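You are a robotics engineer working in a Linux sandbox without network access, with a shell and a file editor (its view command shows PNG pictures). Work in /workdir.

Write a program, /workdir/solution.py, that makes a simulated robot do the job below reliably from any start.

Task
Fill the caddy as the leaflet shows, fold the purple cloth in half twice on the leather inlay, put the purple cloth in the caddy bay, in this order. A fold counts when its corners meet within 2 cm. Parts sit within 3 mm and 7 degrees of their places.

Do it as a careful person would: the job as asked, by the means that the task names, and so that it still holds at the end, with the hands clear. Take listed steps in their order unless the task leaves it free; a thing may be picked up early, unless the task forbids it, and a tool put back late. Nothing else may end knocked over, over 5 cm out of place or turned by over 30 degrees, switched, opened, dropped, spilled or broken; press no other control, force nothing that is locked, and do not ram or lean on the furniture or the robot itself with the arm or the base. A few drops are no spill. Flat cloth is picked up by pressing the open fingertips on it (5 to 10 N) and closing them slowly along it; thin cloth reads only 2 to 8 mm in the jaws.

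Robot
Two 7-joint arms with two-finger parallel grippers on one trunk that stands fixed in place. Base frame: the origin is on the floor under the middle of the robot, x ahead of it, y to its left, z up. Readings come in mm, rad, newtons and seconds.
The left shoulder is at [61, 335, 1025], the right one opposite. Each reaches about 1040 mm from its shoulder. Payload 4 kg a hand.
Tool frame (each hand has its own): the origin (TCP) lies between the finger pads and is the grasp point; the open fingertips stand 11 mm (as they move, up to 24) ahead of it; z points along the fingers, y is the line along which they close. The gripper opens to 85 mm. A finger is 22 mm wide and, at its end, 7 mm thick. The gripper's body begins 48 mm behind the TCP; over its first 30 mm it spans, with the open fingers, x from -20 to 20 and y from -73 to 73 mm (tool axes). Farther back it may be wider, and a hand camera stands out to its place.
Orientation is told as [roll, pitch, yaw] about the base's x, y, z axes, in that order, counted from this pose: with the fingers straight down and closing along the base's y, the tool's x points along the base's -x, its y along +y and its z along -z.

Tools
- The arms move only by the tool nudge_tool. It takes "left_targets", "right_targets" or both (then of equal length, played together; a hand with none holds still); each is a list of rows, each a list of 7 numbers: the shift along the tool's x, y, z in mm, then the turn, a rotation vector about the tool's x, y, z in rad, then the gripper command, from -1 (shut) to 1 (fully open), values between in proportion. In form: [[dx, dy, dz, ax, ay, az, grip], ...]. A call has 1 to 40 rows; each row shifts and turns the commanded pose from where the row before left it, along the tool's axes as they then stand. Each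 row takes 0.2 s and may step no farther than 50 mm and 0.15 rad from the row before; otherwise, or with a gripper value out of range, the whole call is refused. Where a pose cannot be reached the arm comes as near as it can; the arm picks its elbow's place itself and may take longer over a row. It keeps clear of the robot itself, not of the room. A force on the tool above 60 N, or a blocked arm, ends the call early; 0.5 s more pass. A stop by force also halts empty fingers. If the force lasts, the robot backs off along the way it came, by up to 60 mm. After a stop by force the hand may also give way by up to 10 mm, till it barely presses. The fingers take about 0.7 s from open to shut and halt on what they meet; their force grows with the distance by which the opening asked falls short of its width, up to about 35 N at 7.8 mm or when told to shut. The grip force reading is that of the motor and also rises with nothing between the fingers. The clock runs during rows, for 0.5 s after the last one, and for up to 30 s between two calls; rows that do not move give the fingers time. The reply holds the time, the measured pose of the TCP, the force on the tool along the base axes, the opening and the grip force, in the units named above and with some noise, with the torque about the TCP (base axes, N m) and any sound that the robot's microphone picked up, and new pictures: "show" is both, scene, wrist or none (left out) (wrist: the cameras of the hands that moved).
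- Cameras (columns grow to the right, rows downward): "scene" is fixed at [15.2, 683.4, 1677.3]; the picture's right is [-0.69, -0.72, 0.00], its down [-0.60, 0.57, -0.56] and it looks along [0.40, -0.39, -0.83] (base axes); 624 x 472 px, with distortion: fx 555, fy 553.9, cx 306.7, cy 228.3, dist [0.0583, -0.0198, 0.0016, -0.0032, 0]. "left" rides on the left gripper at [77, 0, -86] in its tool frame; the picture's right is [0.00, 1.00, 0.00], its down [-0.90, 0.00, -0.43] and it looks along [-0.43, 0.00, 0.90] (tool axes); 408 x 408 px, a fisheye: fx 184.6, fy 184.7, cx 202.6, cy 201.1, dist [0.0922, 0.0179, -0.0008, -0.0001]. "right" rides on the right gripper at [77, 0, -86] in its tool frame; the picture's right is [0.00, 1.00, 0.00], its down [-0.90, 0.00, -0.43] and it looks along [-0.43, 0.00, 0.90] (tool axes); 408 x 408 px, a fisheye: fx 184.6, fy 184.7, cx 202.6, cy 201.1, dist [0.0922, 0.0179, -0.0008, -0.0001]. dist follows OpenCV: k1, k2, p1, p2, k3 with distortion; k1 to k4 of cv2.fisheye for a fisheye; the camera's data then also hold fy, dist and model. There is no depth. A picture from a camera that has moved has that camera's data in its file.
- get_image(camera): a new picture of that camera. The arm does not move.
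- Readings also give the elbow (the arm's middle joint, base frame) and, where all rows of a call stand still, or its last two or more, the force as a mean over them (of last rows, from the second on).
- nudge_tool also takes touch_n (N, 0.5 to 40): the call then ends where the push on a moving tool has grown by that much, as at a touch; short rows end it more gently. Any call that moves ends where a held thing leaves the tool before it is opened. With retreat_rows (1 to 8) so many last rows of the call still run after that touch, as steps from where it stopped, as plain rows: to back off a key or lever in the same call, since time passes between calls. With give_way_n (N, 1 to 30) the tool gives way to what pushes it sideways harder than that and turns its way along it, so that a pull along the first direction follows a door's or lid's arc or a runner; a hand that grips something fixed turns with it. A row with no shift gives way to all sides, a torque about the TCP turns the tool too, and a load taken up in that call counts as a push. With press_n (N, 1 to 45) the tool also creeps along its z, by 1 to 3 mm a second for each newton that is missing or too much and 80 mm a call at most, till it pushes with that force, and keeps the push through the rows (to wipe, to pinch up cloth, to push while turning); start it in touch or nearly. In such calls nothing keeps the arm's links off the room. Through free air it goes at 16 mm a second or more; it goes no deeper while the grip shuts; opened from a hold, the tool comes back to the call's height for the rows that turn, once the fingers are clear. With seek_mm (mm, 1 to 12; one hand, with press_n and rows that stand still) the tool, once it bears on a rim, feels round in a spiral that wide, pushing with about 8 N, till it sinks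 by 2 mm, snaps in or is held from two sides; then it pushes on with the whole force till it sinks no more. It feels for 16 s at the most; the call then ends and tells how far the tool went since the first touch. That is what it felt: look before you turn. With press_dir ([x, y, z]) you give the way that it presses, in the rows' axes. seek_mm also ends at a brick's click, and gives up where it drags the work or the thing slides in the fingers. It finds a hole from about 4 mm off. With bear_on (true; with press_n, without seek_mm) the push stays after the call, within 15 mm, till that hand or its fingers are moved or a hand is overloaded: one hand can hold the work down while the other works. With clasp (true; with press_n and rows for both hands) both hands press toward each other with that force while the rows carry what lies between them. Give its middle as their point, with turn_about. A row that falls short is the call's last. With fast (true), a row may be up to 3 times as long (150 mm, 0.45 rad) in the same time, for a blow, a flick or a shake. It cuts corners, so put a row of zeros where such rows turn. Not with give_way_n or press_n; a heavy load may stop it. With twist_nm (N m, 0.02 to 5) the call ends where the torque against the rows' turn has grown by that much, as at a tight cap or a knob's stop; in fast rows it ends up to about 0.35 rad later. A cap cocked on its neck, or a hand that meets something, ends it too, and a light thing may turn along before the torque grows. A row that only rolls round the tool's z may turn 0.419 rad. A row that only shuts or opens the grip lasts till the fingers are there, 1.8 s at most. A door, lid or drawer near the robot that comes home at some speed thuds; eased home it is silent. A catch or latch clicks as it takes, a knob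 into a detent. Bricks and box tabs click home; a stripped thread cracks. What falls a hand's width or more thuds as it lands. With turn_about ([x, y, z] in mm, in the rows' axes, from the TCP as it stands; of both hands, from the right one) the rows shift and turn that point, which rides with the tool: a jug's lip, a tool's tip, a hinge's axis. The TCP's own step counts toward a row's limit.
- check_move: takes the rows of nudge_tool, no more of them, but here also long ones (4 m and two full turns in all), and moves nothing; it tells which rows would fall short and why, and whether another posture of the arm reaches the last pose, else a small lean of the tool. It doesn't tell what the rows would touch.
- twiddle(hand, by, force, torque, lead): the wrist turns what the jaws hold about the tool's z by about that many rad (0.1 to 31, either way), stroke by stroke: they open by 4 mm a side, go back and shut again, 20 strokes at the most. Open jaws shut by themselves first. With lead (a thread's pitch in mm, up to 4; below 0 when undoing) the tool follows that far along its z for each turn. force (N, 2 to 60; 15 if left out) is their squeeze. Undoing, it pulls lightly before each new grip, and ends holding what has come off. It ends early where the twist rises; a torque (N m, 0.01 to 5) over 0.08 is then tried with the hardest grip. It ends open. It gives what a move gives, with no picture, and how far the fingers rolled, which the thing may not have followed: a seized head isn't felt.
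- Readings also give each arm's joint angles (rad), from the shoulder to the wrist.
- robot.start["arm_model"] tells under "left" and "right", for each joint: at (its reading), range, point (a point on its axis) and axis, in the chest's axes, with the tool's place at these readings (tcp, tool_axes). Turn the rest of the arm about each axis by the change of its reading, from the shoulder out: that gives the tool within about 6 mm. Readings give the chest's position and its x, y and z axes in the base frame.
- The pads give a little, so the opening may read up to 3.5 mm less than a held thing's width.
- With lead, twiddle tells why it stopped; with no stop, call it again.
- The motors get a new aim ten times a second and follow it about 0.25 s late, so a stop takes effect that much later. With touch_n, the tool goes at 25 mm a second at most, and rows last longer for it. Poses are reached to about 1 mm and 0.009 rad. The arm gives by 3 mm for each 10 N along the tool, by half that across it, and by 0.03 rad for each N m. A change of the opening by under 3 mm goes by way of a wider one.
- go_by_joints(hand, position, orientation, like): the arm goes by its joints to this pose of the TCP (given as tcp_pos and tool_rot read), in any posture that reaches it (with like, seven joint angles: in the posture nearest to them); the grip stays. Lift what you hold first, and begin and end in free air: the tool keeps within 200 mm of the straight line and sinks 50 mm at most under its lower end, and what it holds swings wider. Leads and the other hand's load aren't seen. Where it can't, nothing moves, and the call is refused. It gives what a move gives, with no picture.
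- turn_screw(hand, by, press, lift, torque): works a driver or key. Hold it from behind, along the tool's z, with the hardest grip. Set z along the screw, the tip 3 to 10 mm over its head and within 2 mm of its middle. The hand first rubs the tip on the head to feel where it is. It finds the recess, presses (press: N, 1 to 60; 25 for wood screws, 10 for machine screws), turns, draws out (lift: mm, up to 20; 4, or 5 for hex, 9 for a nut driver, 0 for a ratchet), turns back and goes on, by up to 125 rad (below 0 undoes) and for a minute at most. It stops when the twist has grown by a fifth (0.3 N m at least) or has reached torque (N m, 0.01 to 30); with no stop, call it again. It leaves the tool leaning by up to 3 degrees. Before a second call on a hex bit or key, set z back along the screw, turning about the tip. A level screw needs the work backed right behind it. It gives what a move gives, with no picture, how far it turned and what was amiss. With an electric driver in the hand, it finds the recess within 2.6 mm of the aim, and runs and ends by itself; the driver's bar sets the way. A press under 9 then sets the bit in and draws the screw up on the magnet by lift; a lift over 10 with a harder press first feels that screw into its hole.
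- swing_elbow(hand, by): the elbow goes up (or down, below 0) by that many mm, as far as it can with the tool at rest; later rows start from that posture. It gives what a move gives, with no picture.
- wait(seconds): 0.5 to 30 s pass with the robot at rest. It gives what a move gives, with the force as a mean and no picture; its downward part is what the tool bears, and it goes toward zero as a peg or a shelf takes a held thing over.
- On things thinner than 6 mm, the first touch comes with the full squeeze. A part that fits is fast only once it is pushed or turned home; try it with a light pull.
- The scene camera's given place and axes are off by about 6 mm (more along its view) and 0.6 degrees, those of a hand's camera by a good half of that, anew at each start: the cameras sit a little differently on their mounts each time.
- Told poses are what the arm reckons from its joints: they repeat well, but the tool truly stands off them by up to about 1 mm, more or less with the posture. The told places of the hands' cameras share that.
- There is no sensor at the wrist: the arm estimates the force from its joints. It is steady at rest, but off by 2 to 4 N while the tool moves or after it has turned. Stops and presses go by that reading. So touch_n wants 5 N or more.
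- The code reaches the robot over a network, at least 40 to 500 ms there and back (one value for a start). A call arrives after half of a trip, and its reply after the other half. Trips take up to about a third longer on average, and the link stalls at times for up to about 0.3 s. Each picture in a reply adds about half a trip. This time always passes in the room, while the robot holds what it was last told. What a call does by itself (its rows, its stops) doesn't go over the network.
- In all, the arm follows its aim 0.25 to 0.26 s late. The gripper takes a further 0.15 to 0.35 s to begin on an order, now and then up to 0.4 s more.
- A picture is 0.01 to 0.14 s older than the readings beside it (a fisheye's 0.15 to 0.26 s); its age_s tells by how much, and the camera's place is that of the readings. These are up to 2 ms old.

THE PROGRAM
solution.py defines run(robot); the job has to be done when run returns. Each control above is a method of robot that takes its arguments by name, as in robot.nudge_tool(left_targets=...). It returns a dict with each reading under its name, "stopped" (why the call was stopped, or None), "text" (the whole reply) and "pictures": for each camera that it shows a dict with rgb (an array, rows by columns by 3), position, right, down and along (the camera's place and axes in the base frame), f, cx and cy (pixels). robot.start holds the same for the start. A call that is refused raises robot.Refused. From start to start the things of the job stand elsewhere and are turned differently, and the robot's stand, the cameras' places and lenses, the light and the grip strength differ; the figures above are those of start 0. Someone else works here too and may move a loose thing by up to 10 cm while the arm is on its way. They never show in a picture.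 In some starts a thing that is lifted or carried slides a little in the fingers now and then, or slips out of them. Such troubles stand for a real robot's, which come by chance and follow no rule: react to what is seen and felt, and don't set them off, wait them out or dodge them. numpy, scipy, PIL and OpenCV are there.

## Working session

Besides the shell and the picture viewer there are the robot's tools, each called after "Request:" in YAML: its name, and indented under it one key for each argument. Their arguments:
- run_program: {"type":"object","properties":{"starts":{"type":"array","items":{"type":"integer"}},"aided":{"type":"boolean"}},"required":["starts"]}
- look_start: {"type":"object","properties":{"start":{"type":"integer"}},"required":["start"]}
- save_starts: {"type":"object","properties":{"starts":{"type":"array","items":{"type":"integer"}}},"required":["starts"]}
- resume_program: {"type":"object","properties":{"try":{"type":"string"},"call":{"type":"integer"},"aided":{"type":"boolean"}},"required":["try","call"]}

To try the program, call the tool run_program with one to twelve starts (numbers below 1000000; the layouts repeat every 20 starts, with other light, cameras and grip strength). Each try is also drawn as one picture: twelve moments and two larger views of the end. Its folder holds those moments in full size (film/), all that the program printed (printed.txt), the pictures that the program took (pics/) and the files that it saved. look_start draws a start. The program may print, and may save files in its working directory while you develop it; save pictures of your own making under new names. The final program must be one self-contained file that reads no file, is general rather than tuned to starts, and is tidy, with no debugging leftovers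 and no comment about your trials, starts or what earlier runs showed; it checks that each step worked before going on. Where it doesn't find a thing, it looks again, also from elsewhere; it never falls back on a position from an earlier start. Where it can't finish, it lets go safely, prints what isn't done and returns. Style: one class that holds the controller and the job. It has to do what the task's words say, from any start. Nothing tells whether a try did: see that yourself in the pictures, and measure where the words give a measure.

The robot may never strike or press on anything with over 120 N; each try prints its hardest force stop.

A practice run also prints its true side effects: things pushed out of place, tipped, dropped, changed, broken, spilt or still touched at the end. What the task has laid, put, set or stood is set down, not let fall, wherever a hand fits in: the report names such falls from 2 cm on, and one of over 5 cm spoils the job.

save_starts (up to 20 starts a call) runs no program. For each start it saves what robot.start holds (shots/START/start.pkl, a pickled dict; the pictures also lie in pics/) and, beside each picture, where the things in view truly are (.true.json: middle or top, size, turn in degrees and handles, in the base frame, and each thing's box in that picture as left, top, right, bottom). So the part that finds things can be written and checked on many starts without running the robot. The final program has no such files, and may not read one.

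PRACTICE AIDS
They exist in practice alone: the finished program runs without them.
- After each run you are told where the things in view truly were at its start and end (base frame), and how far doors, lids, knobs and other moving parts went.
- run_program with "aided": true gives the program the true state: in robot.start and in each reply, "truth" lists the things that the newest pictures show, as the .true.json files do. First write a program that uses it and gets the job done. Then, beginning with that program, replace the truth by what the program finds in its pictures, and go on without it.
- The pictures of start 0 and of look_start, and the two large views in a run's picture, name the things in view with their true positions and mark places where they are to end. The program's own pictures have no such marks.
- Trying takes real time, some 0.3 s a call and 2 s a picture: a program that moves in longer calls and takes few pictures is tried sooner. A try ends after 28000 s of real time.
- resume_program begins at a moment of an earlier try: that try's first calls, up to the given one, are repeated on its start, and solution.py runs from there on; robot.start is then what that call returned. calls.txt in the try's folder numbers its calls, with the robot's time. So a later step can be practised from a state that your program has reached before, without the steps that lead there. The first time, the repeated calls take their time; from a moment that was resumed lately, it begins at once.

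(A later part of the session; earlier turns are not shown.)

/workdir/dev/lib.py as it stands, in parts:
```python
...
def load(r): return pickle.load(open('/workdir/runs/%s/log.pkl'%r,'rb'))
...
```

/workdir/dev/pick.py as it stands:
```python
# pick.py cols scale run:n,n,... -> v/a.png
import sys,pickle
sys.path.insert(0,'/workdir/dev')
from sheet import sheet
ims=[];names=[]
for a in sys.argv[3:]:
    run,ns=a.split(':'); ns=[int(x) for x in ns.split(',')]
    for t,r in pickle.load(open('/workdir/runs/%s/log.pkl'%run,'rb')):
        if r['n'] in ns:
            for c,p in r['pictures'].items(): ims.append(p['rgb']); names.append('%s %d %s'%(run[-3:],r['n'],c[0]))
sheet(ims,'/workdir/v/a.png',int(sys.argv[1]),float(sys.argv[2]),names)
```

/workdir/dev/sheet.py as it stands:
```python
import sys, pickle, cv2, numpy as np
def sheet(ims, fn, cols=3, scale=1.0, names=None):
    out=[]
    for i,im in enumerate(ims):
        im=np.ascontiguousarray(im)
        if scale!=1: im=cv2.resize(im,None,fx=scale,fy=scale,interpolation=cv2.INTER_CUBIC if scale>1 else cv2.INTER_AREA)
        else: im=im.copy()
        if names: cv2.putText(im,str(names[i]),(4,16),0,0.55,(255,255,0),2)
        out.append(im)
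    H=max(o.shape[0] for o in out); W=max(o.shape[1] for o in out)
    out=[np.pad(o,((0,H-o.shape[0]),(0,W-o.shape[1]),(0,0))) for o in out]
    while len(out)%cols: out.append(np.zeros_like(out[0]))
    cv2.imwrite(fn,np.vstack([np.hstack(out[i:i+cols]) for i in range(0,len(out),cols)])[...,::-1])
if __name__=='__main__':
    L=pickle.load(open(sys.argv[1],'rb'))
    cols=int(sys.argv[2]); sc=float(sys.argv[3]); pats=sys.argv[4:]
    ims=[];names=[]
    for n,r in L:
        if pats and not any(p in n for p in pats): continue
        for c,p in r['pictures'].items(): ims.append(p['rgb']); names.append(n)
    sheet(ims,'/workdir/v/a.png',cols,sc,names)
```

View /workdir/v/a.png

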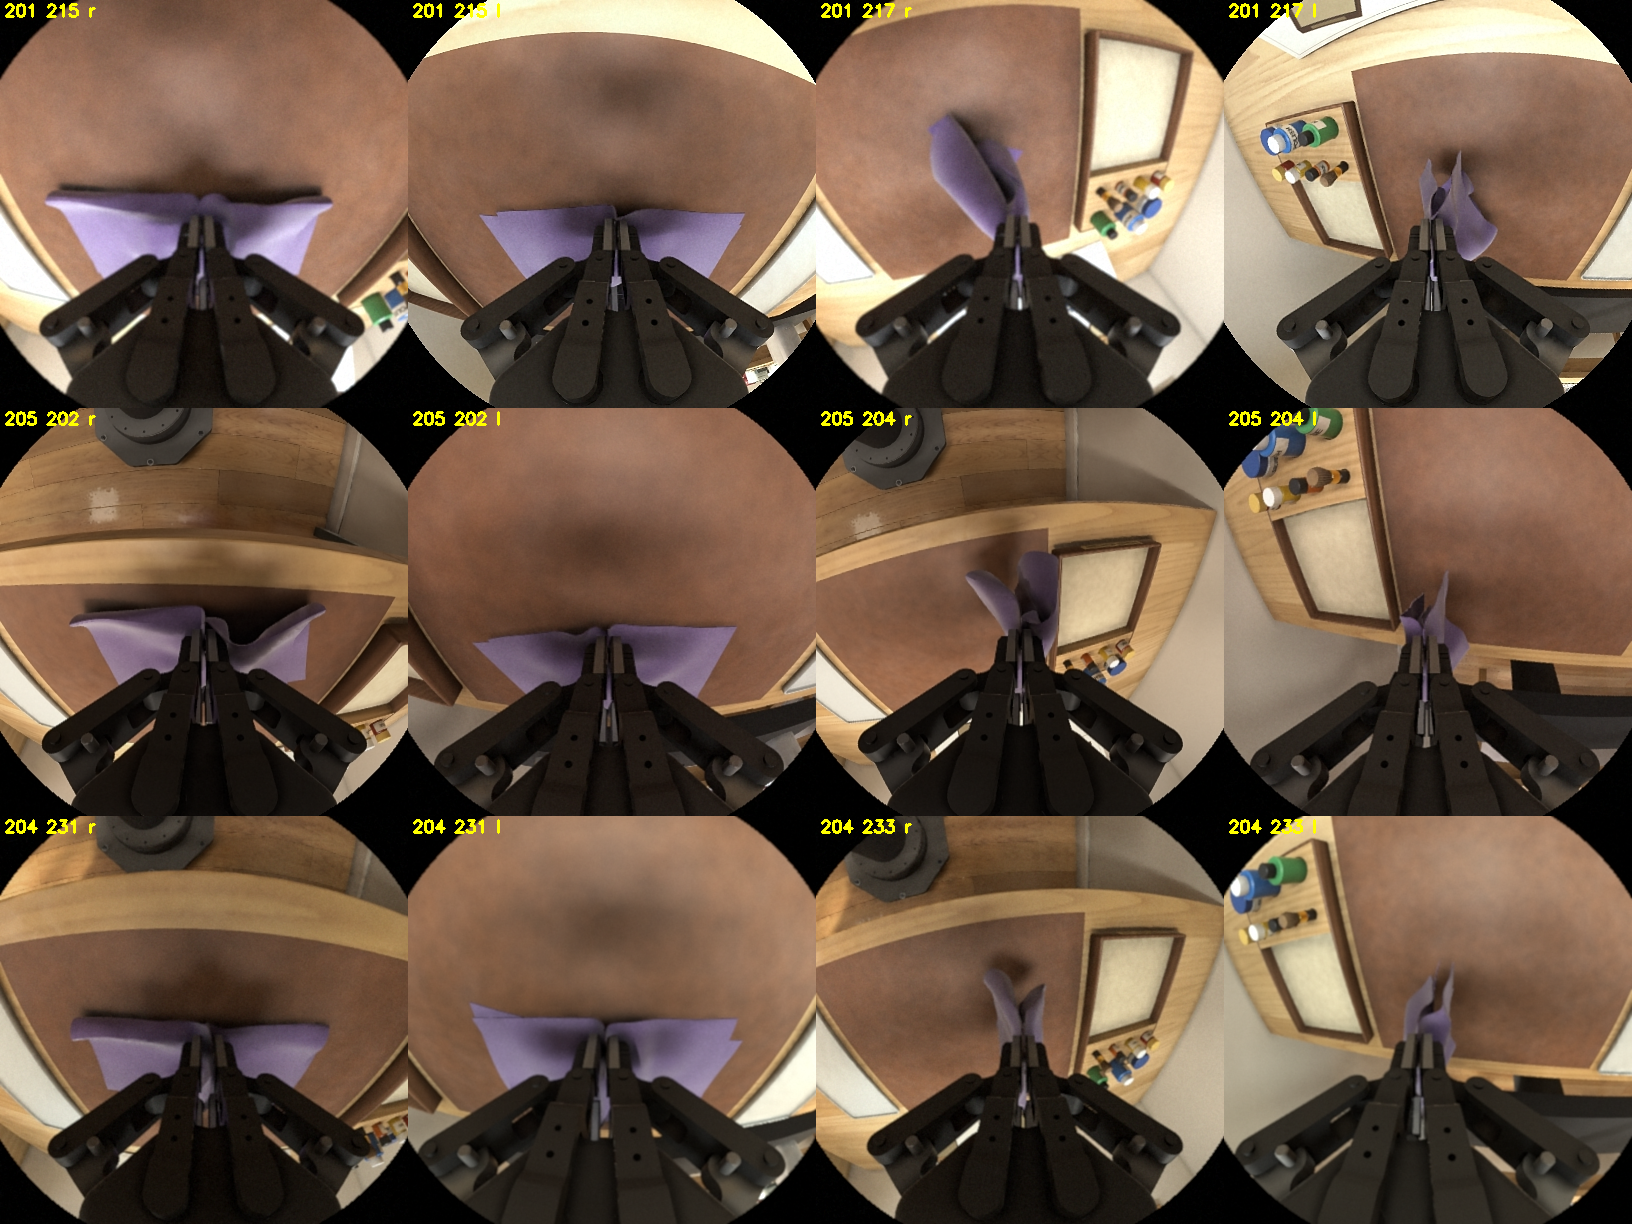

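```bash
cd /workdir && for r in runs/043* runs/044* runs/045* runs/047* runs/048*; do echo == $r; grep -v STOP $r/notes.txt | cut -c1-170; done; grep -n -A12 "^FOLDS" src_040/a_head.py; cat src/b_geom.py | head -90
```

```text
== runs/043_start153
  plan [524.2 160.8 744.  -97.1   0. ] [(48.6, 1.0, 10.0), (-48.6, 1.0, 10.0)]
  rub 193 {'left': 0, 'right': 0} w [11.2, 3.6] tips [array([572.8, 152.1, 743.2]), array([479.3, 168.8, 742.7])] q [array([ 0.1, -0.1,  1.1, -0.1]), array([ 0.4, -0.3,  
   pinch w 11.2 3.6 along [-108 -106  106  108] across [-1  5 -6 -7] spread 216 F 1
   hang -0.5 w 10.4 3.6 along [-14  -6  -2  -1] across [ 3 10  3 -1] spread 13 F 1
             laid 15 w 10.4 3.2 along [-109 -110 -109  -99] across [ 2 12  8 -3] spread 18 F 1
   hang 1.0 w 10.4 3.2 along [-11  -7  -3   2] across [ 5 14  8  2] spread 15 F 3
             laid 15 w 10.0 3.2 along [-108 -109 -108 -103] across [ 2 13  5 -3] spread 17 F 1
   hang 2.5 w 8.1 3.2 along [-21 -16   2   5] across [  4  10 -10  -3] spread 28 F 3
             laid 15 w 3.2 3.2 along [-110 -111 -111 -100] across [  6  12  -7 -11] spread 26 F 1
   hang 2.5 w 2.9 2.9 along [-20 -16  -8   3] across [ 5 11 -8 -8] spread 27 F 1
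             laid 40 w 3.2 2.9 along [-111 -112 -111 -101] across [  6  12  -7 -10] spread 25 F -0
   hang 2.5 w 2.9 2.9 along [-18 -13  -8   2] across [ 7 13 -6 -4] spread 24 F 1
             laid 7 w 3.2 2.9 along [-112 -111 -112 -100] across [  7  13  -8 -11] spread 27 F 1
   hang 4.0 w 2.9 2.9 along [-19 -14 -12   2] across [ 8 13 -7 -1] spread 22 F 2
             laid 15 w 3.2 2.9 along [-111 -112 -112 -100] across [  8  14  -8 -10] spread 27 F 2
end 225 477.3 elbow 163.0 225
== runs/044_start153
  plan [ 524.   157.8  744.  -100.6    0. ] [(48.8, 1.0, 10.0), (-48.8, 1.0, 10.0)]
  rub 193 {'left': 0, 'right': 0} w [3.2, 3.6] tips [array([572.7, 147.8, 743. ]), array([478.5, 168.6, 742.8])] q [array([ 0.1, -0.1,  1.1, -0. ]), array([ 0.8, -0.7,  1
   pinch w 3.2 3.6 along [-110 -103  105  109] across [-8 -7 14 10] spread 220
   1 (50, 50) tilt 0 drift 0 True w 3.2 3.2 along [-106 -110 -110 -101] across [-16  -8   4  -8] spread 21
right_elbow: [182.0, -32.9, 1296.1]
left joints allow a turn about the tool's z of: [4.363, 0.0]
right joints allow a turn about the tool's z of: [1.396, -1.571]
chest p [486.4, 173.8, 837.4]
   1 (50, 0) tilt 0 drift 0 False w 2.9 3.2 along [-63 -66 -63 -46] across [-13  -6   5  -8] spread 21
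right_elbow: [178.9, -43.0, 1308.1]
left joints allow a turn about the tool's z of: [4.189, 0.0]
right joints allow a turn about the tool's z of: [5.76, -1.571]
 [486.4, 166.0, 853.5]
   1 (0, 0) tilt 0 drift 0 True w 2.9 3.2 along [-107 -108 -103  -89] across [-14  -4  11  -4] spread 26
   -1 (0, 0) tilt 0 drift 0 True w 3.6 3.2 along [ 79 103 107 106] across [-30 -10  -2  -7] spread 39
   -1 (40, 0) tilt 0 drift 0 True w 2.9 3.2 along [ 80 101 108 104] across [-30 -12  -2  -8] spread 40
   -1 (0, 0) tilt 14 drift 0 True w 4.0 3.2 along [ 91 102 106 105] across [-20 -12  -5 -11] spread 21
   -1 (0, 0) tilt -14 drift 0 True w 4.0 3.2 along [ 91 103 105 107] across [-21 -11  -6  -9] spread 21
   -1 (0, 0) tilt 0 drift 50 True w 3.6 3.2 along [ 79 101 104 109] across [-28 -13  -4  -6] spread 36
end 227 483.0 elbow 523.1 213
== runs/045_start153
cloth 165 seen [[690, 5], [693, 250], [446, 256], [443, 10]] area 61545.5 size [258.4 256. ] 
      true [[444, 259, 741], [439, 10, 741], [692, 3, 741], [696, 252, 742]] pairs [249.  249.1 252.1 253.1 353.  356.4]
  plan [565.2 126.6 744.   -1.3   0. ] [(117.1, -1.0, 10.0), (-117.1, -1.0, 10.0)]
  rub 171 {'left': 0, 'right': 0} w [2.0, 2.0] tips [array([570.6, 241.4, 742.4]), array([563.6,  11.2, 742.7])] q [array([-0.3,  0. ,  0.7,  1.5]), array([-0.4,  0.2,  0
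   pinch w 2.0 2.0 along [-110  106 -109  108] across [246 244  -4  -6] spread 216
   MOVED 175 355.2 silver dip jar [689.0, 481.0, 770.0] [714.0, 490.0, 770.0] -29.0 -29.0 tilt 0 tcp [517.0, 319.2, 793.5]
   MOVED 175 355.2 polish bottle [692.0, 417.0, 785.0] [718.0, 427.0, 785.0] 68.0 71.0 tilt 0 tcp [517.0, 319.2, 793.5]
   MOVED 175 355.2 rinse bottle [691.0, 358.0, 782.0] [720.0, 369.0, 782.0] -37.0 -34.0 tilt 0 tcp [517.0, 319.2, 793.5]
   MOVED 175 355.2 rouge stick [630.0, 486.0, 774.0] [656.0, 494.0, 774.0] 127.0 129.0 tilt 0 tcp [517.0, 319.2, 793.5]
   MOVED 175 355.2 swab tube [631.0, 439.0, 777.0] [658.0, 447.0, 777.0] -141.0 -142.0 tilt 0 tcp [517.0, 319.2, 793.5]
   MOVED 175 355.2 wax stick [631.0, 393.0, 775.0] [658.0, 401.0, 775.0] -56.0 -54.0 tilt 0 tcp [517.0, 319.2, 793.5]
   MOVED 175 355.2 dusting brush [630.0, 350.0, 781.0] [660.0, 360.0, 782.0] 26.0 28.0 tilt 4 tcp [517.0, 319.2, 793.5]
   MOVED 175 355.2 caddy [565.0, 420.0, 754.0] [591.0, 425.0, 754.0] -90.0 -88.0 tilt 0 tcp [517.0, 319.2, 793.5]
   1 (0, 0) tilt 0 drift 0 True w 2.0 2.0 along [-107  -92 -109 -106] across [242 240   0  -1] spread 17
   MOVED 177 358.5 silver dip jar [714.0, 490.0, 770.0] [698.0, 482.0, 770.0] -29.0 -35.0 tilt 0 tcp [334.7, 320.6, 880.9]
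   MOVED 177 358.5 polish bottle [718.0, 427.0, 785.0] [700.0, 419.0, 785.0] 71.0 66.0 tilt 0 tcp [334.7, 320.6, 880.9]
   MOVED 177 358.5 rinse bottle [720.0, 369.0, 782.0] [701.0, 360.0, 782.0] -34.0 -37.0 tilt 0 tcp [334.7, 320.6, 880.9]
   MOVED 177 358.5 rouge stick [656.0, 494.0, 774.0] [640.0, 487.0, 774.0] 129.0 126.0 tilt 0 tcp [334.7, 320.6, 880.9]
   MOVED 177 358.5 swab tube [658.0, 447.0, 777.0] [640.0, 440.0, 777.0] -142.0 -144.0 tilt 0 tcp [334.7, 320.6, 880.9]
   MOVED 177 358.5 wax stick [658.0, 401.0, 775.0] [640.0, 394.0, 775.0] -54.0 -56.0 tilt 0 tcp [334.7, 320.6, 880.9]
   MOVED 177 358.5 dusting brush [659.0, 358.0, 781.0] [642.0, 352.0, 781.0] 28.0 25.0 tilt 0 tcp [334.7, 320.6, 880.9]
   MOVED 177 358.5 caddy [591.0, 425.0, 754.0] [575.0, 421.0, 754.0] -88.0 -90.0 tilt 0 tcp [334.7, 320.6, 880.9]
   MOVED 179 364.1 silver dip jar [698.0, 482.0, 770.0] [709.0, 485.0, 770.0] -35.0 -34.0 tilt 0 tcp [508.1, 318.1, 793.2]
   MOVED 179 364.1 polish bottle [700.0, 419.0, 785.0] [712.0, 422.0, 785.0] 66.0 67.0 tilt 0 tcp [508.1, 318.1, 793.2]
   MOVED 179 364.1 rinse bottle [701.0, 360.0, 782.0] [715.0, 364.0, 782.0] -37.0 -36.0 tilt 0 tcp [508.1, 318.1, 793.2]
   MOVED 179 364.1 rouge stick [640.0, 487.0, 774.0] [651.0, 490.0, 774.0] 126.0 127.0 tilt 0 tcp [508.1, 318.1, 793.2]
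   MOVED 179 364.1 swab tube [640.0, 440.0, 777.0] [652.0, 442.0, 777.0] -144.0 -144.0 tilt 0 tcp [508.1, 318.1, 793.2]
   MOVED 179 364.1 wax stick [640.0, 394.0, 775.0] [653.0, 397.0, 775.0] -56.0 -56.0 tilt 0 tcp [508.1, 318.1, 793.2]
   MOVED 179 364.1 dusting brush [642.0, 352.0, 781.0] [654.0, 355.0, 781.0] 25.0 25.0 tilt 0 tcp [508.1, 318.1, 793.2]
   MOVED 179 364.1 caddy [575.0, 421.0, 754.0] [587.0, 423.0, 754.0] -90.0 -89.0 tilt 0 tcp [508.1, 318.1, 793.2]
   1 (20, 20) tilt 0 drift 0 True w 2.0 2.0 along [-103  -94 -109 -105] across [249 248   1  -1] spread 11
   MOVED 181 367.6 silver dip jar [709.0, 485.0, 770.0] [715.0, 487.0, 770.0] -34.0 -33.0 tilt 0 tcp [349.1, 320.2, 874.0]
   MOVED 181 367.6 polish bottle [712.0, 422.0, 785.0] [720.0, 424.0, 785.0] 67.0 67.0 tilt 0 tcp [349.1, 320.2, 874.0]
   MOVED 181 367.6 rinse bottle [715.0, 364.0, 782.0] [722.0, 365.0, 782.0] -36.0 -36.0 tilt 0 tcp [349.1, 320.2, 874.0]
   MOVED 181 367.6 rouge stick [651.0, 490.0, 774.0] [657.0, 491.0, 774.0] 127.0 127.0 tilt 0 tcp [349.1, 320.2, 874.0]
   MOVED 181 367.6 swab tube [652.0, 442.0, 777.0] [659.0, 444.0, 777.0] -144.0 -143.0 tilt 0 tcp [349.1, 320.2, 874.0]
   MOVED 181 367.6 wax stick [653.0, 397.0, 775.0] [659.0, 398.0, 775.0] -56.0 -55.0 tilt 0 tcp [349.1, 320.2, 874.0]
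   MOVED 181 367.6 dusting brush [654.0, 355.0, 781.0] [660.0, 356.0, 781.0] 25.0 25.0 tilt 0 tcp [349.1, 320.2, 874.0]
   MOVED 181 367.6 caddy [587.0, 423.0, 754.0] [593.0, 424.0, 754.0] -89.0 -88.0 tilt 0 tcp [349.1, 320.2, 874.0]
   MOVED 183 373.6 silver dip jar [715.0, 487.0, 770.0] [739.0, 493.0, 770.0] -33.0 -32.0 tilt 0 tcp [529.1, 319.0, 789.7]
   MOVED 183 373.6 polish bottle [720.0, 424.0, 785.0] [744.0, 430.0, 785.0] 67.0 68.0 tilt 0 tcp [529.1, 319.0, 789.7]
   MOVED 183 373.6 rinse bottle [722.0, 365.0, 782.0] [747.0, 370.0, 782.0] -36.0 -34.0 tilt 0 tcp [529.1, 319.0, 789.7]
   MOVED 183 373.6 rouge stick [657.0, 491.0, 774.0] [681.0, 495.0, 774.0] 127.0 129.0 tilt 0 tcp [529.1, 319.0, 789.7]
   MOVED 183 373.6 swab tube [659.0, 444.0, 777.0] [683.0, 448.0, 777.0] -143.0 -142.0 tilt 0 tcp [529.1, 319.0, 789.7]
   MOVED 183 373.6 wax stick [659.0, 398.0, 775.0] [683.0, 403.0, 775.0] -55.0 -54.0 tilt 0 tcp [529.1, 319.0, 789.7]
   MOVED 183 373.6 dusting brush [660.0, 356.0, 781.0] [686.0, 360.0, 781.0] 25.0 26.0 tilt 0 tcp [529.1, 319.0, 789.7]
   MOVED 183 373.6 caddy [593.0, 424.0, 754.0] [617.0, 427.0, 754.0] -88.0 -87.0 tilt 0 tcp [529.1, 319.0, 789.7]
   MOVED 183 373.6 silver care set leaflet [897.0, 182.0, 873.0] [912.0, 181.0, 873.0] -75.0 -79.0 tilt 0 tcp [529.1, 319.0, 789.7]
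   1 (45, 0) tilt 0 drift 0 True w 2.0 2.0 along [-102  -94 -109 -104] across [251 247   1  -1] spread 10
   MOVED 185 377.2 silver dip jar [739.0, 493.0, 770.0] [726.0, 487.0, 770.0] -32.0 -33.0 tilt 0 tcp [341.2, 321.2, 876.3]
   MOVED 185 377.2 polish bottle [744.0, 430.0, 785.0] [730.0, 424.0, 785.0] 68.0 67.0 tilt 0 tcp [341.2, 321.2, 876.3]
   MOVED 185 377.2 rinse bottle [747.0, 370.0, 782.0] [732.0, 365.0, 782.0] -34.0 -36.0 tilt 0 tcp [341.2, 321.2, 876.3]
   MOVED 185 377.2 rouge stick [681.0, 495.0, 774.0] [668.0, 491.0, 774.0] 129.0 127.0 tilt 0 tcp [341.2, 321.2, 876.3]
   MOVED 185 377.2 swab tube [683.0, 448.0, 777.0] [669.0, 444.0, 777.0] -142.0 -144.0 tilt 0 tcp [341.2, 321.2, 876.3]
   MOVED 185 377.2 wax stick [683.0, 403.0, 775.0] [669.0, 398.0, 775.0] -54.0 -55.0 tilt 0 tcp [341.2, 321.2, 876.3]
   MOVED 185 377.2 dusting brush [686.0, 361.0, 781.0] [671.0, 356.0, 781.0] 26.0 20.0 tilt 0 tcp [341.2, 321.2, 876.3]
   MOVED 185 377.2 caddy [617.0, 427.0, 754.0] [603.0, 424.0, 754.0] -87.0 -88.0 tilt 0 tcp [341.2, 321.2, 876.3]
   MOVED 187 382.2 silver dip jar [726.0, 487.0, 770.0] [737.0, 490.0, 770.0] -33.0 -33.0 tilt 0 tcp [526.9, 316.9, 775.4]
   MOVED 187 382.2 polish bottle [730.0, 424.0, 785.0] [740.0, 427.0, 785.0] 67.0 67.0 tilt 0 tcp [526.9, 316.9, 775.4]
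   MOVED 187 382.2 rinse bottle [732.0, 365.0, 782.0] [741.0, 368.0, 782.0] -36.0 -34.0 tilt 0 tcp [526.9, 316.9, 775.4]
   MOVED 187 382.2 rouge stick [668.0, 491.0, 774.0] [679.0, 494.0, 774.0] 127.0 128.0 tilt 0 tcp [526.9, 316.9, 775.4]
   MOVED 187 382.2 swab tube [669.0, 444.0, 777.0] [679.0, 447.0, 777.0] -144.0 -144.0 tilt 0 tcp [526.9, 316.9, 775.4]
   MOVED 187 382.2 wax stick [669.0, 398.0, 775.0] [680.0, 401.0, 775.0] -55.0 -55.0 tilt 0 tcp [526.9, 316.9, 775.4]
   MOVED 187 382.2 dusting brush [671.0, 356.0, 781.0] [682.0, 360.0, 782.0] 20.0 16.0 tilt 0 tcp [526.9, 316.9, 775.4]
   MOVED 187 382.2 caddy [603.0, 424.0, 754.0] [615.0, 427.0, 754.0] -88.0 -88.0 tilt 0 tcp [526.9, 316.9, 775.4]
   1 (45, 20) tilt 0 drift 0 True w 2.0 2.0 along [-110 -102 -109 -106] across [247 244  -3  -5] spread 9
   -1 (0, 0) tilt 0 drift 0 True w 2.0 2.0 along [106 104  85 110] across [239 243 -10  -7] spread 25
right_elbow: [272.1, -152.1, 1340.9]
left joints allow a turn about the tool's z of: [1.745, -6.109]
right joints allow a turn about the tool's z of: [2.094, -3.84 [435.7, 318.9, 849.4]
   -1 (40, 40) tilt 0 drift 0 False w 2.0 2.0 along [58 57 49 63] across [245 246   0   0] spread 14
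right_elbow: [258.1, -155.1, 1353.1]
left joints allow a turn about the tool's z of: [1.745, -6.109]
right joints allow a turn about the tool's z of: [2.094, -3.84 [436.1, 318.7, 849.6]
   1 (0, 0) tilt 0 drift 0 True w 2.0 2.0 along [-110 -100 -107 -107] across [246 244  -3  -5] spread 10
end 201 412.6 elbow 348.0 195
== runs/047_start203
  lay 182 [590. 200.   0.] lean [10, 10] half 117
  rub 188 w [2.0, 2.0]
  pk pinch 189 w 2.0 2.0 along [-107 -105  111  105] across [244  -6  -8 241] z [1 1 1 2]
  pk hang 191 w 2.0 2.0 along [10 -2 17 12] across [243  -6  -7 241] z [14 17 16 22]
  pk mid 193 w 2.0 2.0 along [69 61 69 62] across [240  -9  -8 241] z [1 1 2 3]
  pk end 195 w 2.0 2.0 along [109  97 110 104] across [237 -13 -10 238] z [1 1 1 3]
  pk open 197 w 24.2 24.2 along [109  97 110 104] across [237 -13 -10 238] z [1 1 1 3]
  pk up 199 w 24.2 24.2 along [108  98 111 103] across [238 -13  -9 239] z [1 1 1 3]
end 199 385.1 elbow 300.0 180
== runs/048_start203
15 0 44 9 w 2.3 3.1 len 252 253 far-near L 1 R -10 moved [ 24  27 -34 -20] tips [1.4 1.5]
15 3 44 9 w 3.1 2.3 len 246 238 far-near L 1 R -15 moved [ 24  19 -24 -15] tips [0.9 2. ]
15 -3 44 9 w 2.3 2.7 len 242 243 far-near L 8 R -7 moved [ 23  14 -24 -17] tips [2.1 1.3]
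15 6 44 9 w 2.0 2.0 len 248 218 far-near L -14 R 6 moved [ 24  11  10 -22] tips [2.  1.2]
21 0 44 9 w 2.0 4.3 len 241 236 far-near L 8 R 6 moved [ 29  17  -9 -17] tips [1.8 0.8]
21 3 44 9 w 3.5 2.0 len 245 231 far-near L -5 R -1 moved [ 21  15  -7 -17] tips [1.2 1.5]
21 -3 44 9 w 2.7 2.3 len 247 231 far-near L -3 R 7 moved [ 14  10  -6 -20] tips [1.  1.5]
15 0 54 9 w 2.3 2.0 len 244 244 far-near L -5 R 12 moved [ 30  40 -27 -30] tips [2.5 0.5]
15 0 34 9 w 2.0 2.0 len 221 232 far-near L 6 R -8 moved [ 16  11 -15  -7] tips [1.5 2.3]
15 0 44 6 w 2.0 2.0 len 239 222 far-near L 17 R -10 moved [ 30   9 -19 -13] tips [0.3 0.1]
15 0 44 14 w 3.1 2.3 len 245 238 far-near L 17 R -15 moved [ 38  19 -24 -15] tips [3. 5.]
9 0 44 9 w 2.3 2.3 len 238 237 far-near L 3 R -3 moved [ 17  13 -12 -12] tips [0.8 2.3]
end 296 637.3 elbow 300.0 177
73:FOLDS = (
74-    Fold((340, 200, 0), -1, (1, 1), (9, 9), (44, 44), -2.5, (CLOTH_SIDE / 2, CLOTH_SIDE),
75-         ((0, 125, 0), (0, 122, 0), (10, 115, 0), (60, 92, 0), (100, 65, 0), (135, 32, 0), (160, 12, 0), (170, 5, 0))),
76-    Fold((445, 290, -95), 1, (0, 1), (24, 11), (60, 52), 0, (CLOTH_SIDE / 2, CLOTH_SIDE / 2),
77-         ((0, 135, 15), (0, 122, 15), (20, 108, 20), (70, 90, 35), (115, 63, 50), (145, 32, 50), (170, 13, 50),
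78-          (185, 5, 50))),
79-)
80-Grip = namedtuple('Grip', 'across camera lean')  # a hand's place on the middle line, and how it stands there
81-Sighting = namedtuple('Sighting', 'foot axis score contrast')
82-Outline = namedtuple('Outline', 'corners border area')  # the cloth from above; its corners go anticlockwise
83-# How the left hand holds a part when that is upright: its tilt, and its TCP from the part's foot.
84-Hold = namedtuple('Hold', 'part tilt ahead up')
85-


# ---------------------------------------------------------------- geometry

def norm(v):
    return np.linalg.norm(v, axis=-1)


def unit(v):
    return v / (norm(v)[..., None] + 1e-12)


def wrap(angle, period=360):
    return (angle + period / 2) % period - period / 2


def toward(angle):
    """The level unit vector with this azimuth."""
    a = np.radians(angle)
    return np.stack([np.cos(a), np.sin(a), 0 * a], -1)


def azimuth(v):
    return np.degrees(np.arctan2(v[..., 1], v[..., 0]))


def yawed(angle):
    return Rotation.from_euler('z', angle, degrees=True).as_matrix()


def placed(spot, points):
    """Points given on a thing, in the base frame; spot is the thing's [x, y, z, yaw]."""
    return spot[:3] + np.asarray(points, float) @ yawed(spot[3]).T


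def raised(pose, by):
    return pose + np.array([0, 0, by, 0, 0, 0])


def tool_axes(pose):
    angles = np.asarray(pose, float)[..., [3, 5, 4]] * [1, 1, -1]
    axes = Rotation.from_euler('ZXY', angles.reshape(-1, 3), degrees=True).as_matrix() @ FINGERS_DOWN
    return axes.reshape(*angles.shape, 3)


def wrist_of(pose):
    return pose[..., :3] - HAND_LENGTH * tool_axes(pose)[..., 2]


def poses_at(point, headings, tilts):
    return np.array([[*point, heading, tilt, 0] for heading in headings for tilt in tilts], float)


def camera_over(point, z, angles):
    """The pose with its TCP at the height z and its camera straight above the point."""
    return np.r_[(point - tool_axes([0, 0, 0, *angles]) @ CAMERA_PLACE)[:2], z, angles]


def tip_length(opening):
    """How far the fingertips stand ahead of the TCP."""
    return max(11.0, np.sqrt(57.15 ** 2 - (opening / 2 - 5) ** 2) - 32.8)


def tips_at(point, angles, opening=0.0):
    """The pose with the middle of the fingertips over the point and their lowest edge level with it."""
    pose = np.concatenate(np.broadcast_arrays(point, angles), -1, dtype=float)
    axes = tool_axes(pose)
    pose[..., :3] -= axes[..., 2] * tip_length(opening)
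    pose[..., 2] += abs(axes[..., 2, :2]) @ [10, opening / 2 + 6]
    return pose


def arm_strain(shoulder, poses):
    """For each pose, 0 where the arm stands easily, rising to 1 near a joint's end or a straight wrist."""
    poses = np.atleast_2d(poses)
    axes = tool_axes(poses)
    fingers, camera = axes[:, :, 2], axes[:, :, 0]
    reach = wrist_of(poses) - shoulder
    span, out = norm(reach), unit(reach)
    sideways = unit(np.cross(UP, out))
    bend = np.clip((FOREARM ** 2 + span ** 2 - UPPER_ARM ** 2) / (2 * FOREARM * span), -1, 1)[:, None]
    forearm = out * bend - np.cross(out, sideways) * np.sqrt(1 - bend ** 2)
    pitch = np.degrees(np.arccos(np.clip((forearm * fingers).sum(1), -1, 1)))
    hinge = unit(np.cross(forearm, fingers) + 0.3 * sideways)
    twist = np.degrees(np.arctan2((camera * hinge).sum(1), (camera * np.cross(fingers, hinge)).sum(1)))
    return np.max([0 * span, (span - 650) / 60, (350 - span) / 70, (abs(twist) - 100) / 38,
                   (pitch - 92) / 18, (35 - pitch) / 25], 0)


def hand_clearance(poses, opening, points):
```

```bash
cd /workdir && for r in runs/040*; do echo == $r; grep -E "^cloth|true|rub|pinch" $r/notes.txt | cut -c1-190 | tail -12; done; python3 - <<'E'
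import pickle
for s in (153,152,155,159):
    print(s,[(r['n'],t) for t,r in pickle.load(open('/workdir/runs/040_start%d/log.pkl'%s,'rb')) if r['n']>170 and 'cloth' in t][-9:])
E
```

```text
== runs/040_start152
      true [[418, 282, 742], [391, 34, 741], [390, 39, 741], [426, 279, 741]] pairs [  5.1   8.6 242.7 244.6 247.5 249.5]
  rub 240 {'left': (60, 0), 'right': (52, 0)} w [2.9, 3.6] tips [array([497.9, 148.1, 742.5]), array([414.7, 156.2, 743.4])] q [array([ 0. , -0.1,  0.9, -0.2]), array([-0.6,  0.9,  1. ,  1.4
cloth 250 seen [[486, 76], [515, 189], [393, 211], [379, 96]] area 15373.0 size [128.8 130.9] 
      true [[392, 213, 744], [395, 205, 741], [406, 217, 741], [402, 213, 742]] pairs [ 5.7  9.1 10.2 10.7 14.9 16.3]
  rub 256 {'left': (80, 0)} w [10.8] tips [array([444.7, 143.2, 742.9])] q [array([-0.2,  0.3,  0.5, -0.5])]
  rub 260 {'left': (0, 80)} w [81.4] tips [array([357.3, 422.1, 736. ])] q [array([-0.1,  0.1,  0.3,  0.2])]
cloth 265 seen [[399, 334], [420, 437], [302, 438], [308, 367]] area 10824.0 size [126.4 119.4] 
      true [[298, 442, 746], [370, 333, 745], [339, 437, 746], [313, 436, 746]] pairs [ 16.2  26.   41.3 108.5 117.7 130.6]
  rub 271 {'left': (80, 0)} w [13.3] tips [array([357.1, 394.6, 747.8])] q [array([-0.1,  0.2,  0.3,  0.1])]
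  rub 275 {'left': (0, 80)} w [81.7] tips [array([362.3, 420. , 734.3])] q [array([-0.1,  0.2,  0.3,  0.1])]
cloth 278 seen [[415, 363], [412, 431], [310, 439], [297, 371]] area 8401.5 size [130.9  93.6] 
      true [[309, 445, 746], [369, 366, 745], [335, 424, 746], [322, 437, 746]] pairs [15.3 18.4 33.4 67.2 85.2 99.2]
== runs/040_start153
      true [[484, 292, 742], [452, 45, 741], [455, 43, 741], [493, 289, 741]] pairs [  3.6   9.5 247.4 248.9 249.1 250.7]
  rub 193 {'left': (60, 0), 'right': (52, 0)} w [46.4, 35.2] tips [array([568. , 155.2, 740.8]), array([479.1, 168.2, 741.3])] q [array([ 0.1, -0.1,  1.1, -0.1]), array([ 0.3, -0.1,  0.9,  2
  rub 194 {'left': (0, 70), 'right': (0, 62)} w [70.9, 62.0] tips [array([567.1, 155.3, 734.8]), array([480.4, 167.7, 736.3])] q [array([ 0.1, -0.1,  1. , -0.1]), array([ 0.3, -0.1,  0.9,  2
cloth 201 seen [[583, 21], [613, 269], [490, 286], [461, 42]] area 30176.0 size [130.1 254.2] 
      true [[489, 287, 742], [459, 41, 742], [460, 43, 741], [497, 286, 741]] pairs [  2.4   8.1 245.7 245.8 247.8 247.9]
  rub 213 {'left': (60, 0), 'right': (52, 0)} w [2.3, 3.6] tips [array([572.1, 153.2, 743.1]), array([487.4, 163.4, 742.8])] q [array([-0.2,  0.1,  1.1, -0.3]), array([-0.6,  0.8,  1.1,  1.6
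cloth 223 seen [[524, 88], [531, 199], [408, 208], [409, 86]] area 15738.5 size [131.2 132.1] 
      true [[404, 205, 743], [405, 205, 741], [407, 211, 742], [424, 212, 742]] pairs [ 2.2  6.4  6.8 17.  20.3 21.2]
  rub 229 {'left': (80, 0)} w [11.6] tips [array([470.2, 142.9, 743.4])] q [array([-0.2,  0.3,  0.6, -0.6])]
  rub 233 {'left': (0, 80)} w [80.3] tips [array([511.7, 421.8, 735.3])] q [array([-0.2,  0.2,  0.6,  0. ])]
cloth 236 seen [[556, 339], [576, 455], [454, 479], [442, 372]] area 14116.0 size [132.9 126.1] 
      true [[453, 480, 755], [438, 370, 747], [438, 371, 746], [494, 474, 746]] pairs [  1.4  42.4 110.4 111.3 117.2 118.1]
== runs/040_start155
      true [[464, 359, 742], [453, 112, 742], [456, 113, 741], [472, 355, 741]] pairs [  3.3   9.  242.5 243.7 246.1 247.2]
  rub 306 {'left': (60, 0), 'right': (52, 0)} w [2.4, 2.8] tips [array([550.3, 232.7, 742.7]), array([467. , 236. , 744.1])] q [array([-0.1,  0. ,  1. , -0.2]), array([-0.4,  0.7,  1. ,  1.7
cloth 316 seen [[514, 92], [542, 200], [425, 227], [405, 106]] area 15675.0 size [131.2 132.1] 
      true [[422, 222, 743], [420, 224, 741], [423, 230, 742], [447, 229, 743]] pairs [ 3.5  6.8  8.1 24.  26.  27.5]
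  rub 322 {'left': (80, 0)} w [11.2] tips [array([472.8, 154.4, 742.6])] q [array([-0. ,  0. ,  0.6, -0.2])]
  rub 326 {'left': (0, 80)} w [80.8] tips [array([510.6, 574.8, 736. ])] q [array([ 0. , -0.1,  0.7,  0.6])]
cloth 331 seen [[569, 481], [575, 580], [457, 609], [450, 489]] area 13869.5 size [131.8 127.8] 
      true [[455, 613, 746], [447, 488, 746], [457, 482, 746], [508, 607, 746]] pairs [ 11.7  53.3 125.3 131.  133.7 135. ]
  rub 337 {'left': (80, 0)} w [4.4] tips [array([515.2, 541.6, 746.8])] q [array([ 0. , -0. ,  0.7,  0.6])]
  rub 341 {'left': (0, 80)} w [80.4] tips [array([510.8, 579.2, 734.8])] q [array([ 0. , -0.1,  0.7,  0.6])]
cloth 344 seen [[566, 518], [565, 613], [450, 635], [458, 526]] area 12747.5 size [134.2 114.4] 
      true [[447, 638, 746], [448, 536, 746], [458, 520, 746], [500, 631, 746]] pairs [ 18.9  53.5 102.  108.3 118.5 118.7]
== runs/040_start159
  rub 187 {'left': (44, 0), 'right': (44, 0)} w [2.1, 2.1] tips [array([385.8, 246.7, 742.4]), array([454.7,  29.3, 742.7])] q [array([-0.4,  0.4,  0.2,  0.7]), array([-0.3,  0.1,  0.6,  1.1
cloth 198 seen [[404, 83], [523, 71], [520, 321], [400, 326]] area 29691.0 size [128.3 256.8] 
      true [[398, 329, 742], [402, 80, 741], [417, 75, 741], [405, 324, 741]] pairs [  8.7  15.8 244.  249.  249.3 254.7]
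cloth 200 seen [[404, 82], [523, 70], [521, 322], [400, 327]] area 30134.5 size [128.5 258.7] 
      true [[398, 329, 742], [402, 80, 741], [417, 75, 741], [405, 324, 741]] pairs [  8.7  15.8 244.  249.  249.3 254.7]
  rub 212 {'left': (60, 0), 'right': (52, 0)} w [2.7, 2.3] tips [array([499.9, 207. , 743.3]), array([414. , 208.1, 742.8])] q [array([ 0.1, -0.1,  0.9, -0.1]), array([-0.6,  0.8,  1. ,  1.6
cloth 221 seen [[492, 87], [504, 205], [383, 220], [385, 90]] area 16288.0 size [130.4 134.8] 
      true [[379, 208, 744], [383, 208, 741], [382, 223, 741], [389, 203, 743]] pairs [ 5.   8.1 11.2 15.  15.6 21.3]
  rub 227 {'left': (80, 0)} w [5.2] tips [array([442.7, 149.5, 742.5])] q [array([-0.1,  0.1,  0.5, -0.5])]
  rub 231 {'left': (0, 80)} w [84.4] tips [array([356.9, 471.9, 733.5])] q [array([-0. , -0. ,  0.3,  0.5])]
cloth 235 seen [[295, 433], [397, 408], [415, 516], [296, 515]] area 12404.0 size [133.9 114.9] 
      true [[297, 501, 748], [298, 517, 746], [293, 518, 747], [304, 494, 748]] pairs [ 5.2  9.9 16.2 17.5 23.9 26.4]
153 [(182, 'move/look_at_cloth/fold_cloth'), (184, 'move/look_at_cloth/fold_cloth'), (190, 'move/fold_cloth/<lambda>/work'), (201, 'move/look_at_cloth/fold_cloth'), (208, 'move/fold_cloth/<lambda>/work'), (223, 'move/look_at_cloth/fold_cloth'), (225, 'move/stow_cloth/work/main'), (227, 'move/carry_cloth/stow_cloth/work'), (236, 'move/look_at_cloth/stow_cloth')]
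152 [(235, 'move/fold_cloth/<lambda>/work'), (250, 'move/look_at_cloth/fold_cloth'), (252, 'move/stow_cloth/work/main'), (254, 'move/carry_cloth/stow_cloth/work'), (263, 'move/look_at_cloth/stow_cloth'), (265, 'move/look_at_cloth/stow_cloth'), (267, 'move/stow_cloth/work/main'), (269, 'move/carry_cloth/stow_cloth/work'), (278, 'move/look_at_cloth/stow_cloth')]
155 [(303, 'move/fold_cloth/<lambda>/work'), (316, 'move/look_at_cloth/fold_cloth'), (318, 'move/stow_cloth/work/main'), (320, 'move/carry_cloth/stow_cloth/work'), (329, 'move/look_at_cloth/stow_cloth'), (331, 'move/look_at_cloth/stow_cloth'), (333, 'move/stow_cloth/work/main'), (335, 'move/carry_cloth/stow_cloth/work'), (344, 'move/look_at_cloth/stow_cloth')]
159 [(175, 'move/look_at_cloth/fold_cloth'), (182, 'move/fold_cloth/<lambda>/work'), (198, 'move/look_at_cloth/fold_cloth'), (200, 'move/look_at_cloth/fold_cloth'), (207, 'move/fold_cloth/<lambda>/work'), (221, 'move/look_at_cloth/fold_cloth'), (223, 'move/stow_cloth/work/main'), (225, 'move/carry_cloth/stow_cloth/work'), (235, 'move/look_at_cloth/stow_cloth')]
```

```bash
cd /workdir && for r in runs/041* runs/042*; do echo == $r; grep -v -E "STOP|rub" $r/notes.txt | cut -c1-170; done; python3 dev/pick.py 4 1.0 040_start153:223,227 040_start155:316,320
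```

```text
== runs/041_start153
trial 0 25 0 9
   pinch w [4.8] [[-35, -48, 8], [-54, -38, 1], [-60, -40, 2], [-58, -24, 3]] spread 34
   lift  w [4.0] [[-37, -48, 24], [-56, -33, 1], [-61, -34, 2], [-59, -17, 5]] spread 43
   after w [80.0] [[-53, -72, 4], [-58, -73, 1], [-62, -73, 2], [-63, -57, 3]] spread 19
trial 0 0 0 9
   pinch w [11.6] [[-52, -36, 4], [-54, -46, 1], [-59, -48, 2], [-58, -31, 3]] spread 17
   again w [12.0] [[-54, -36, 4], [-54, -48, 1], [-58, -50, 2], [-58, -33, 3]] spread 17
   lift  w [11.6] [[-57, -25, 3], [-58, -38, 1], [-63, -38, 2], [-60, -21, 4]] spread 17
   after w [80.0] [[-58, -69, 5], [-57, -80, 1], [-62, -82, 2], [-60, -64, 3]] spread 18
trial 90 0 0 9
   pinch w [4.8] [[-46, -64, 3], [-44, -88, 1], [-54, -83, 2], [-51, -56, 2]] spread 33
   lift  w [4.4] [[-33, -67, 5], [-43, -88, 1], [-49, -81, 1], [-39, -60, 2]] spread 28
   after w [80.0] [[-54, -70, 4], [-53, -92, 1], [-64, -85, 2], [-61, -63, 3]] spread 31
trial 90 0 0 15
   pinch w [12.0] [[-49, -55, 3], [-54, -75, 1], [-61, -66, 1], [-51, -45, 1]] spread 30
   again w [11.6] [[-50, -54, 3], [-54, -75, 1], [-63, -65, 1], [-52, -44, 1]] spread 31
   lift  w [10.8] [[-40, -64, 4], [-50, -83, 1], [-57, -76, 1], [-45, -52, 2]] spread 31
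   after w [80.0] [[-52, -72, 4], [-45, -93, 1], [-54, -91, 2], [-56, -65, 2]] spread 30
end 273 622.7 elbow 203.0 234
== runs/042_start153
  plan [521.3 161.2 744.  -97.1   0. ] [(45.6, 1.0, 10.0), (-45.6, 1.0, 10.0)]
False
   pinch w 69.9 62.4 along [-114 -109  128  129] across [-10  -4 -10 -10] spread 243 F 1
   hang -0.5 w 69.9 62.4 along [  8  14 250 251] across [53 58 44 44] spread 243 F -0
             laid 15 w 69.5 61.6 along [-163 -158   84   86] across [44 50 52 53] spread 249 F 1
   hang 1.0 w 69.9 62.4 along [ 20  24 267 268] across [52 59 53 53] spread 248 F 0
             laid 15 w 69.5 61.6 along [-141 -136  106  108] across [42 49 56 56] spread 249 F -1
   hang 2.5 w 69.9 62.4 along [ 42  47 289 290] across [51 57 52 52] spread 248 F 1
             laid 15 w 69.2 61.6 along [-119 -115  126  128] across [44 52 61 62] spread 247 F 1
   hang 2.5 w 69.9 62.4 along [ 63  67 309 310] across [51 57 57 57] spread 248 F 1
             laid 40 w 69.5 61.6 along [-100  -95  146  147] across [46 53 66 66] spread 248 F 1
   hang 2.5 w 69.9 62.4 along [ 83  87 329 331] across [53 60 58 58] spread 249 F 0
             laid 7 w 69.5 61.6 along [-73 -70 169 171] across [47 55 72 72] spread 245 F -0
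   hang 4.0 w 69.9 62.4 along [108 112 353 355] across [53 60 64 64] spread 247 F 0
             laid 15 w 69.5 61.2 along [-51 -48 181 183] across [50 56 79 79] spread 235 F 1
end 227 489.3 elbow 163.10000000000002 218
```

View /workdir/v/a.png

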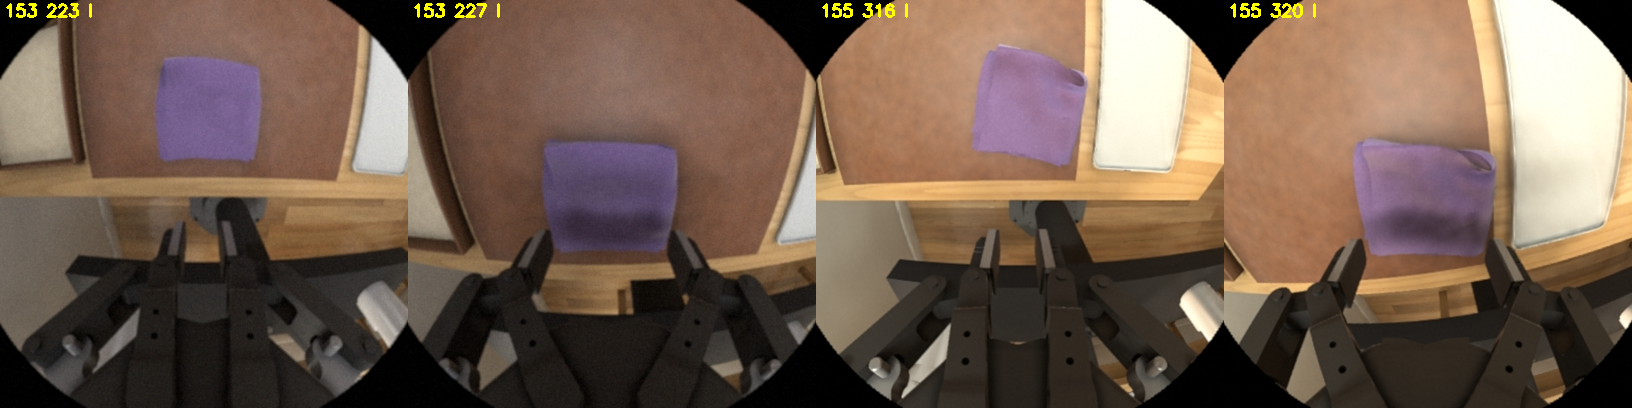

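```bash
cd /workdir && ls dev runs | tr '\n' ' '; echo; for r in runs/00*; do echo "== $r $(wc -l < $r/printed.txt)"; head -c 900 $r/printed.txt; done | cut -c1-220 | head -120
```

```text
dev: base.py base2.py cam.py cl.py cn.sh e1.py e10.py e11.py e12.py e13.py e14.py e15.py e16.py e17.py e18.py e19.py e2.py e20.py e21.py e22.py e23.py e3.py e4.py e5.py e6.py e7.py e8.py e9.py ed.py h1.py hs.py lib.py m0.py m1.py m10.py m11.py m12.py m2.py m3.py m4.py m5.py m6.py m7.py m8.py m9.py p1.py pick.py shape.py sheet.py show.py slides.py t1.py t10.py t11.py t12.py t13.py t14.py t15.py t16.py t17.py t18.py t19.py t2.py t20.py t21.py t22.py t23.py t24.py t25.py t26.py t27.py t28.py t29.py t3.py t4.py t5.py t6.py t7.py t8.py t9.py wrap.py  runs: 002_start0 003_start0 003_start12 003_start7 004_start0 005_start0 006_start0 007_start0 008_start0 009_start0 010_start0 011_start0 012_start0 013_start0 014_start0 015_start0 016_start0 017_start0 018_start0 019_start0 020_start0 021_start0 022_start0 023_start0 024_start0 025_start0 026_start1 026_start2 027_start10 027_start2 027_start3 027_start4 027_start5 027_start6 027_start8 027_start9 028_start31 029_start31 030_start31 031_start133 031_start134 031_start135 031_start136 031_start137 031_start138 032_start133 033_start133 033_start135 033_start138 033_start139 033_start140 033_start147 034_start147 035_start147 036_start147 037_start147 038_start147 039_start147 040_start152 040_start153 040_start155 040_start159 041_start153 042_start153 043_start153 044_start153 045_start153 046_start201 046_start202 046_start203 046_start204 046_start205 046_start206 047_start203 048_start203 049_start201 050_start205 051_start204 
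== runs/002_start0 33
['stopped', 'text', 't', 'left_tcp_pos', 'left_tool_rot', 'left_contact_force', 'left_torque', 'left_grip_width', 'left_finger_force', 'left_joint angles', 'left_elbow', 'right_tcp_pos', 'right_tool_rot', 'right_contact_
['Refused', 'start']
{'silver dip jar': {'name': 'silver dip jar', 'centre': [590.0, 197.0, 766.0], 'size': [48.0, 48.0, 50.0], 'yaw': -43.0, 'tilt': 0, 'foot_top_z': [740.0, 791.0]}, 'polish bottle': {'name': 'polish bottle', 'centre': [341
sv1 [ 450  400 1050] [449.9, 399.3, 1050.4] [-0.004, 0.44, -3.122] [0.073, -0.075, 0.304, 2.014, -0.094, 0.768, 0.269] None 9.1
cad0 [545. 569. 811.] [543.9, 568.9, 810.4] [0.002, 0.433, -3.121] [-0.634, 0.663, -0.061, 1.918, -0.796, 0.272, 1.314] None 11.8
cad1 [531. 569. 880.] [531.6, 568.1, 880.5] [0.0, 0.436, -3.131] [-0.55, 0.503, 0.086, 1.901, -0.677, 0.463, 1.176] None 13.6
cad2 [570. 569. 835.] [570.7, 569.6, 834.0] [-0.007, -0.002, -3.124] [-0.202, 0.827, 0.436, 1.368, -0.363, 1.025, 0.684] None 15.7
cad3 [582. 542. 835.] [582.2, 541.8, 834.8] [0.005, 0.0, -2.354] [-0.07, 0.853, 0.604, 1.377, -0.518, 1.068, -0.023] None 18.2
cad4 [610. 530. 835.] [609.2, 530.9, 834.6] [0.0, -0.002, -1.569] [0.028, 0.944, 0.791, 1.283, -0.675, 1.182, -0.77] None 20.8
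cad5 [610. 509. 817.] [610.9, 509.0, 817.4] [-0.003, 0.349, -1.576] [0.36, 1.021, 0.977, 1.442, -0.567, 0.934, -0.969] None 22.8
ca== runs/003_start12 39
sv1 [ 450  400 1050] [459.5, 346.8, 1049.2] [0.002, -0.005, -1.002] [-0.731, 1.131, -2.103, 1.567, 1.073, 2.044, 3.063] None 7.4
cad0 [445. 419. 811.] [459.6, 346.7, 1048.0] [0.009, -0.002, -1.011] [-0.728, 1.129, -2.101, 1.574, 1.079, 2.044, 3.067] None 8.3
cad1 [431. 419. 880.] [458.3, 346.3, 1047.0] [0.009, -0.002, -1.011] [-0.731, 1.131, -2.101, 1.581, 1.077, 2.042, 3.061] None 9.3
cad2 [470. 419. 835.] [458.4, 346.5, 1046.0] [0.009, -0.002, -1.019] [-0.73, 1.134, -2.103, 1.583, 1.079, 2.042, 3.068] None 10.2
cad3 [482. 392. 835.] [457.8, 345.6, 1044.3] [0.008, 0.0, -1.03] [-0.723, 1.145, -2.114, 1.59, 1.086, 2.051, 3.065] None 11.2
cad4 [510. 380. 835.] [458.1, 346.0, 1038.8] [0.009, -0.002, -1.037] [-0.726, 1.155, -2.11, 1.602, 1.091, 2.046, 3.07] None 12.1
cad5 [510. 359. 817.] [458.8, 345.6, 1028.3] [0.024, 0.007, -1.054] [-0.714, 1.178, -2.112, 1.635, 1.117, 2.047, 3.061] None 1== runs/003_start7 39
sv1 [ 450  400 1050] [449.7, 400.0, 1050.4] [-0.002, 0.438, -3.126] [0.138, -0.077, 0.37, 2.016, -0.091, 0.771, 0.272] None 12.8
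cad0 [545. 519. 811.] [545.2, 517.5, 810.1] [0.002, 0.436, -3.126] [-0.527, 0.63, -0.056, 2.005, -0.962, 0.199, 1.393] None 15.3
cad1 [531. 519. 880.] [530.6, 518.7, 881.1] [0.002, 0.438, -3.126] [-0.374, 0.457, 0.18, 1.993, -0.778, 0.415, 1.182] None 16.8
cad2 [570. 519. 835.] [570.9, 519.7, 833.8] [0.002, -0.004, -3.121] [-0.066, 0.806, 0.52, 1.447, -0.438, 1.009, 0.67] None 18.7
cad3 [582. 492. 835.] [581.9, 492.0, 834.4] [0.0, 0.005, -2.356] [0.089, 0.848, 0.714, 1.454, -0.597, 1.059, -0.033] None 21.0
cad4 [610. 480. 835.] [610.0, 480.1, 834.5] [0.0, 0.0, -1.573] [0.171, 0.949, 0.89, 1.354, -0.75, 1.187, -0.782] None 23.3
cad5 [610. 459. 817.] [610.0, 459.2, 817.3] [-0.004, 0.351, -1.571] [0.483, 1.049, 1.052, 1.461, -0.625, 0.983, -1.012] None 25.0
cad6 [== runs/004_start0 0
== runs/005_start0 0
== runs/006_start0 0
== runs/007_start0 0
== runs/008_start0 0
== runs/009_start0 0
```

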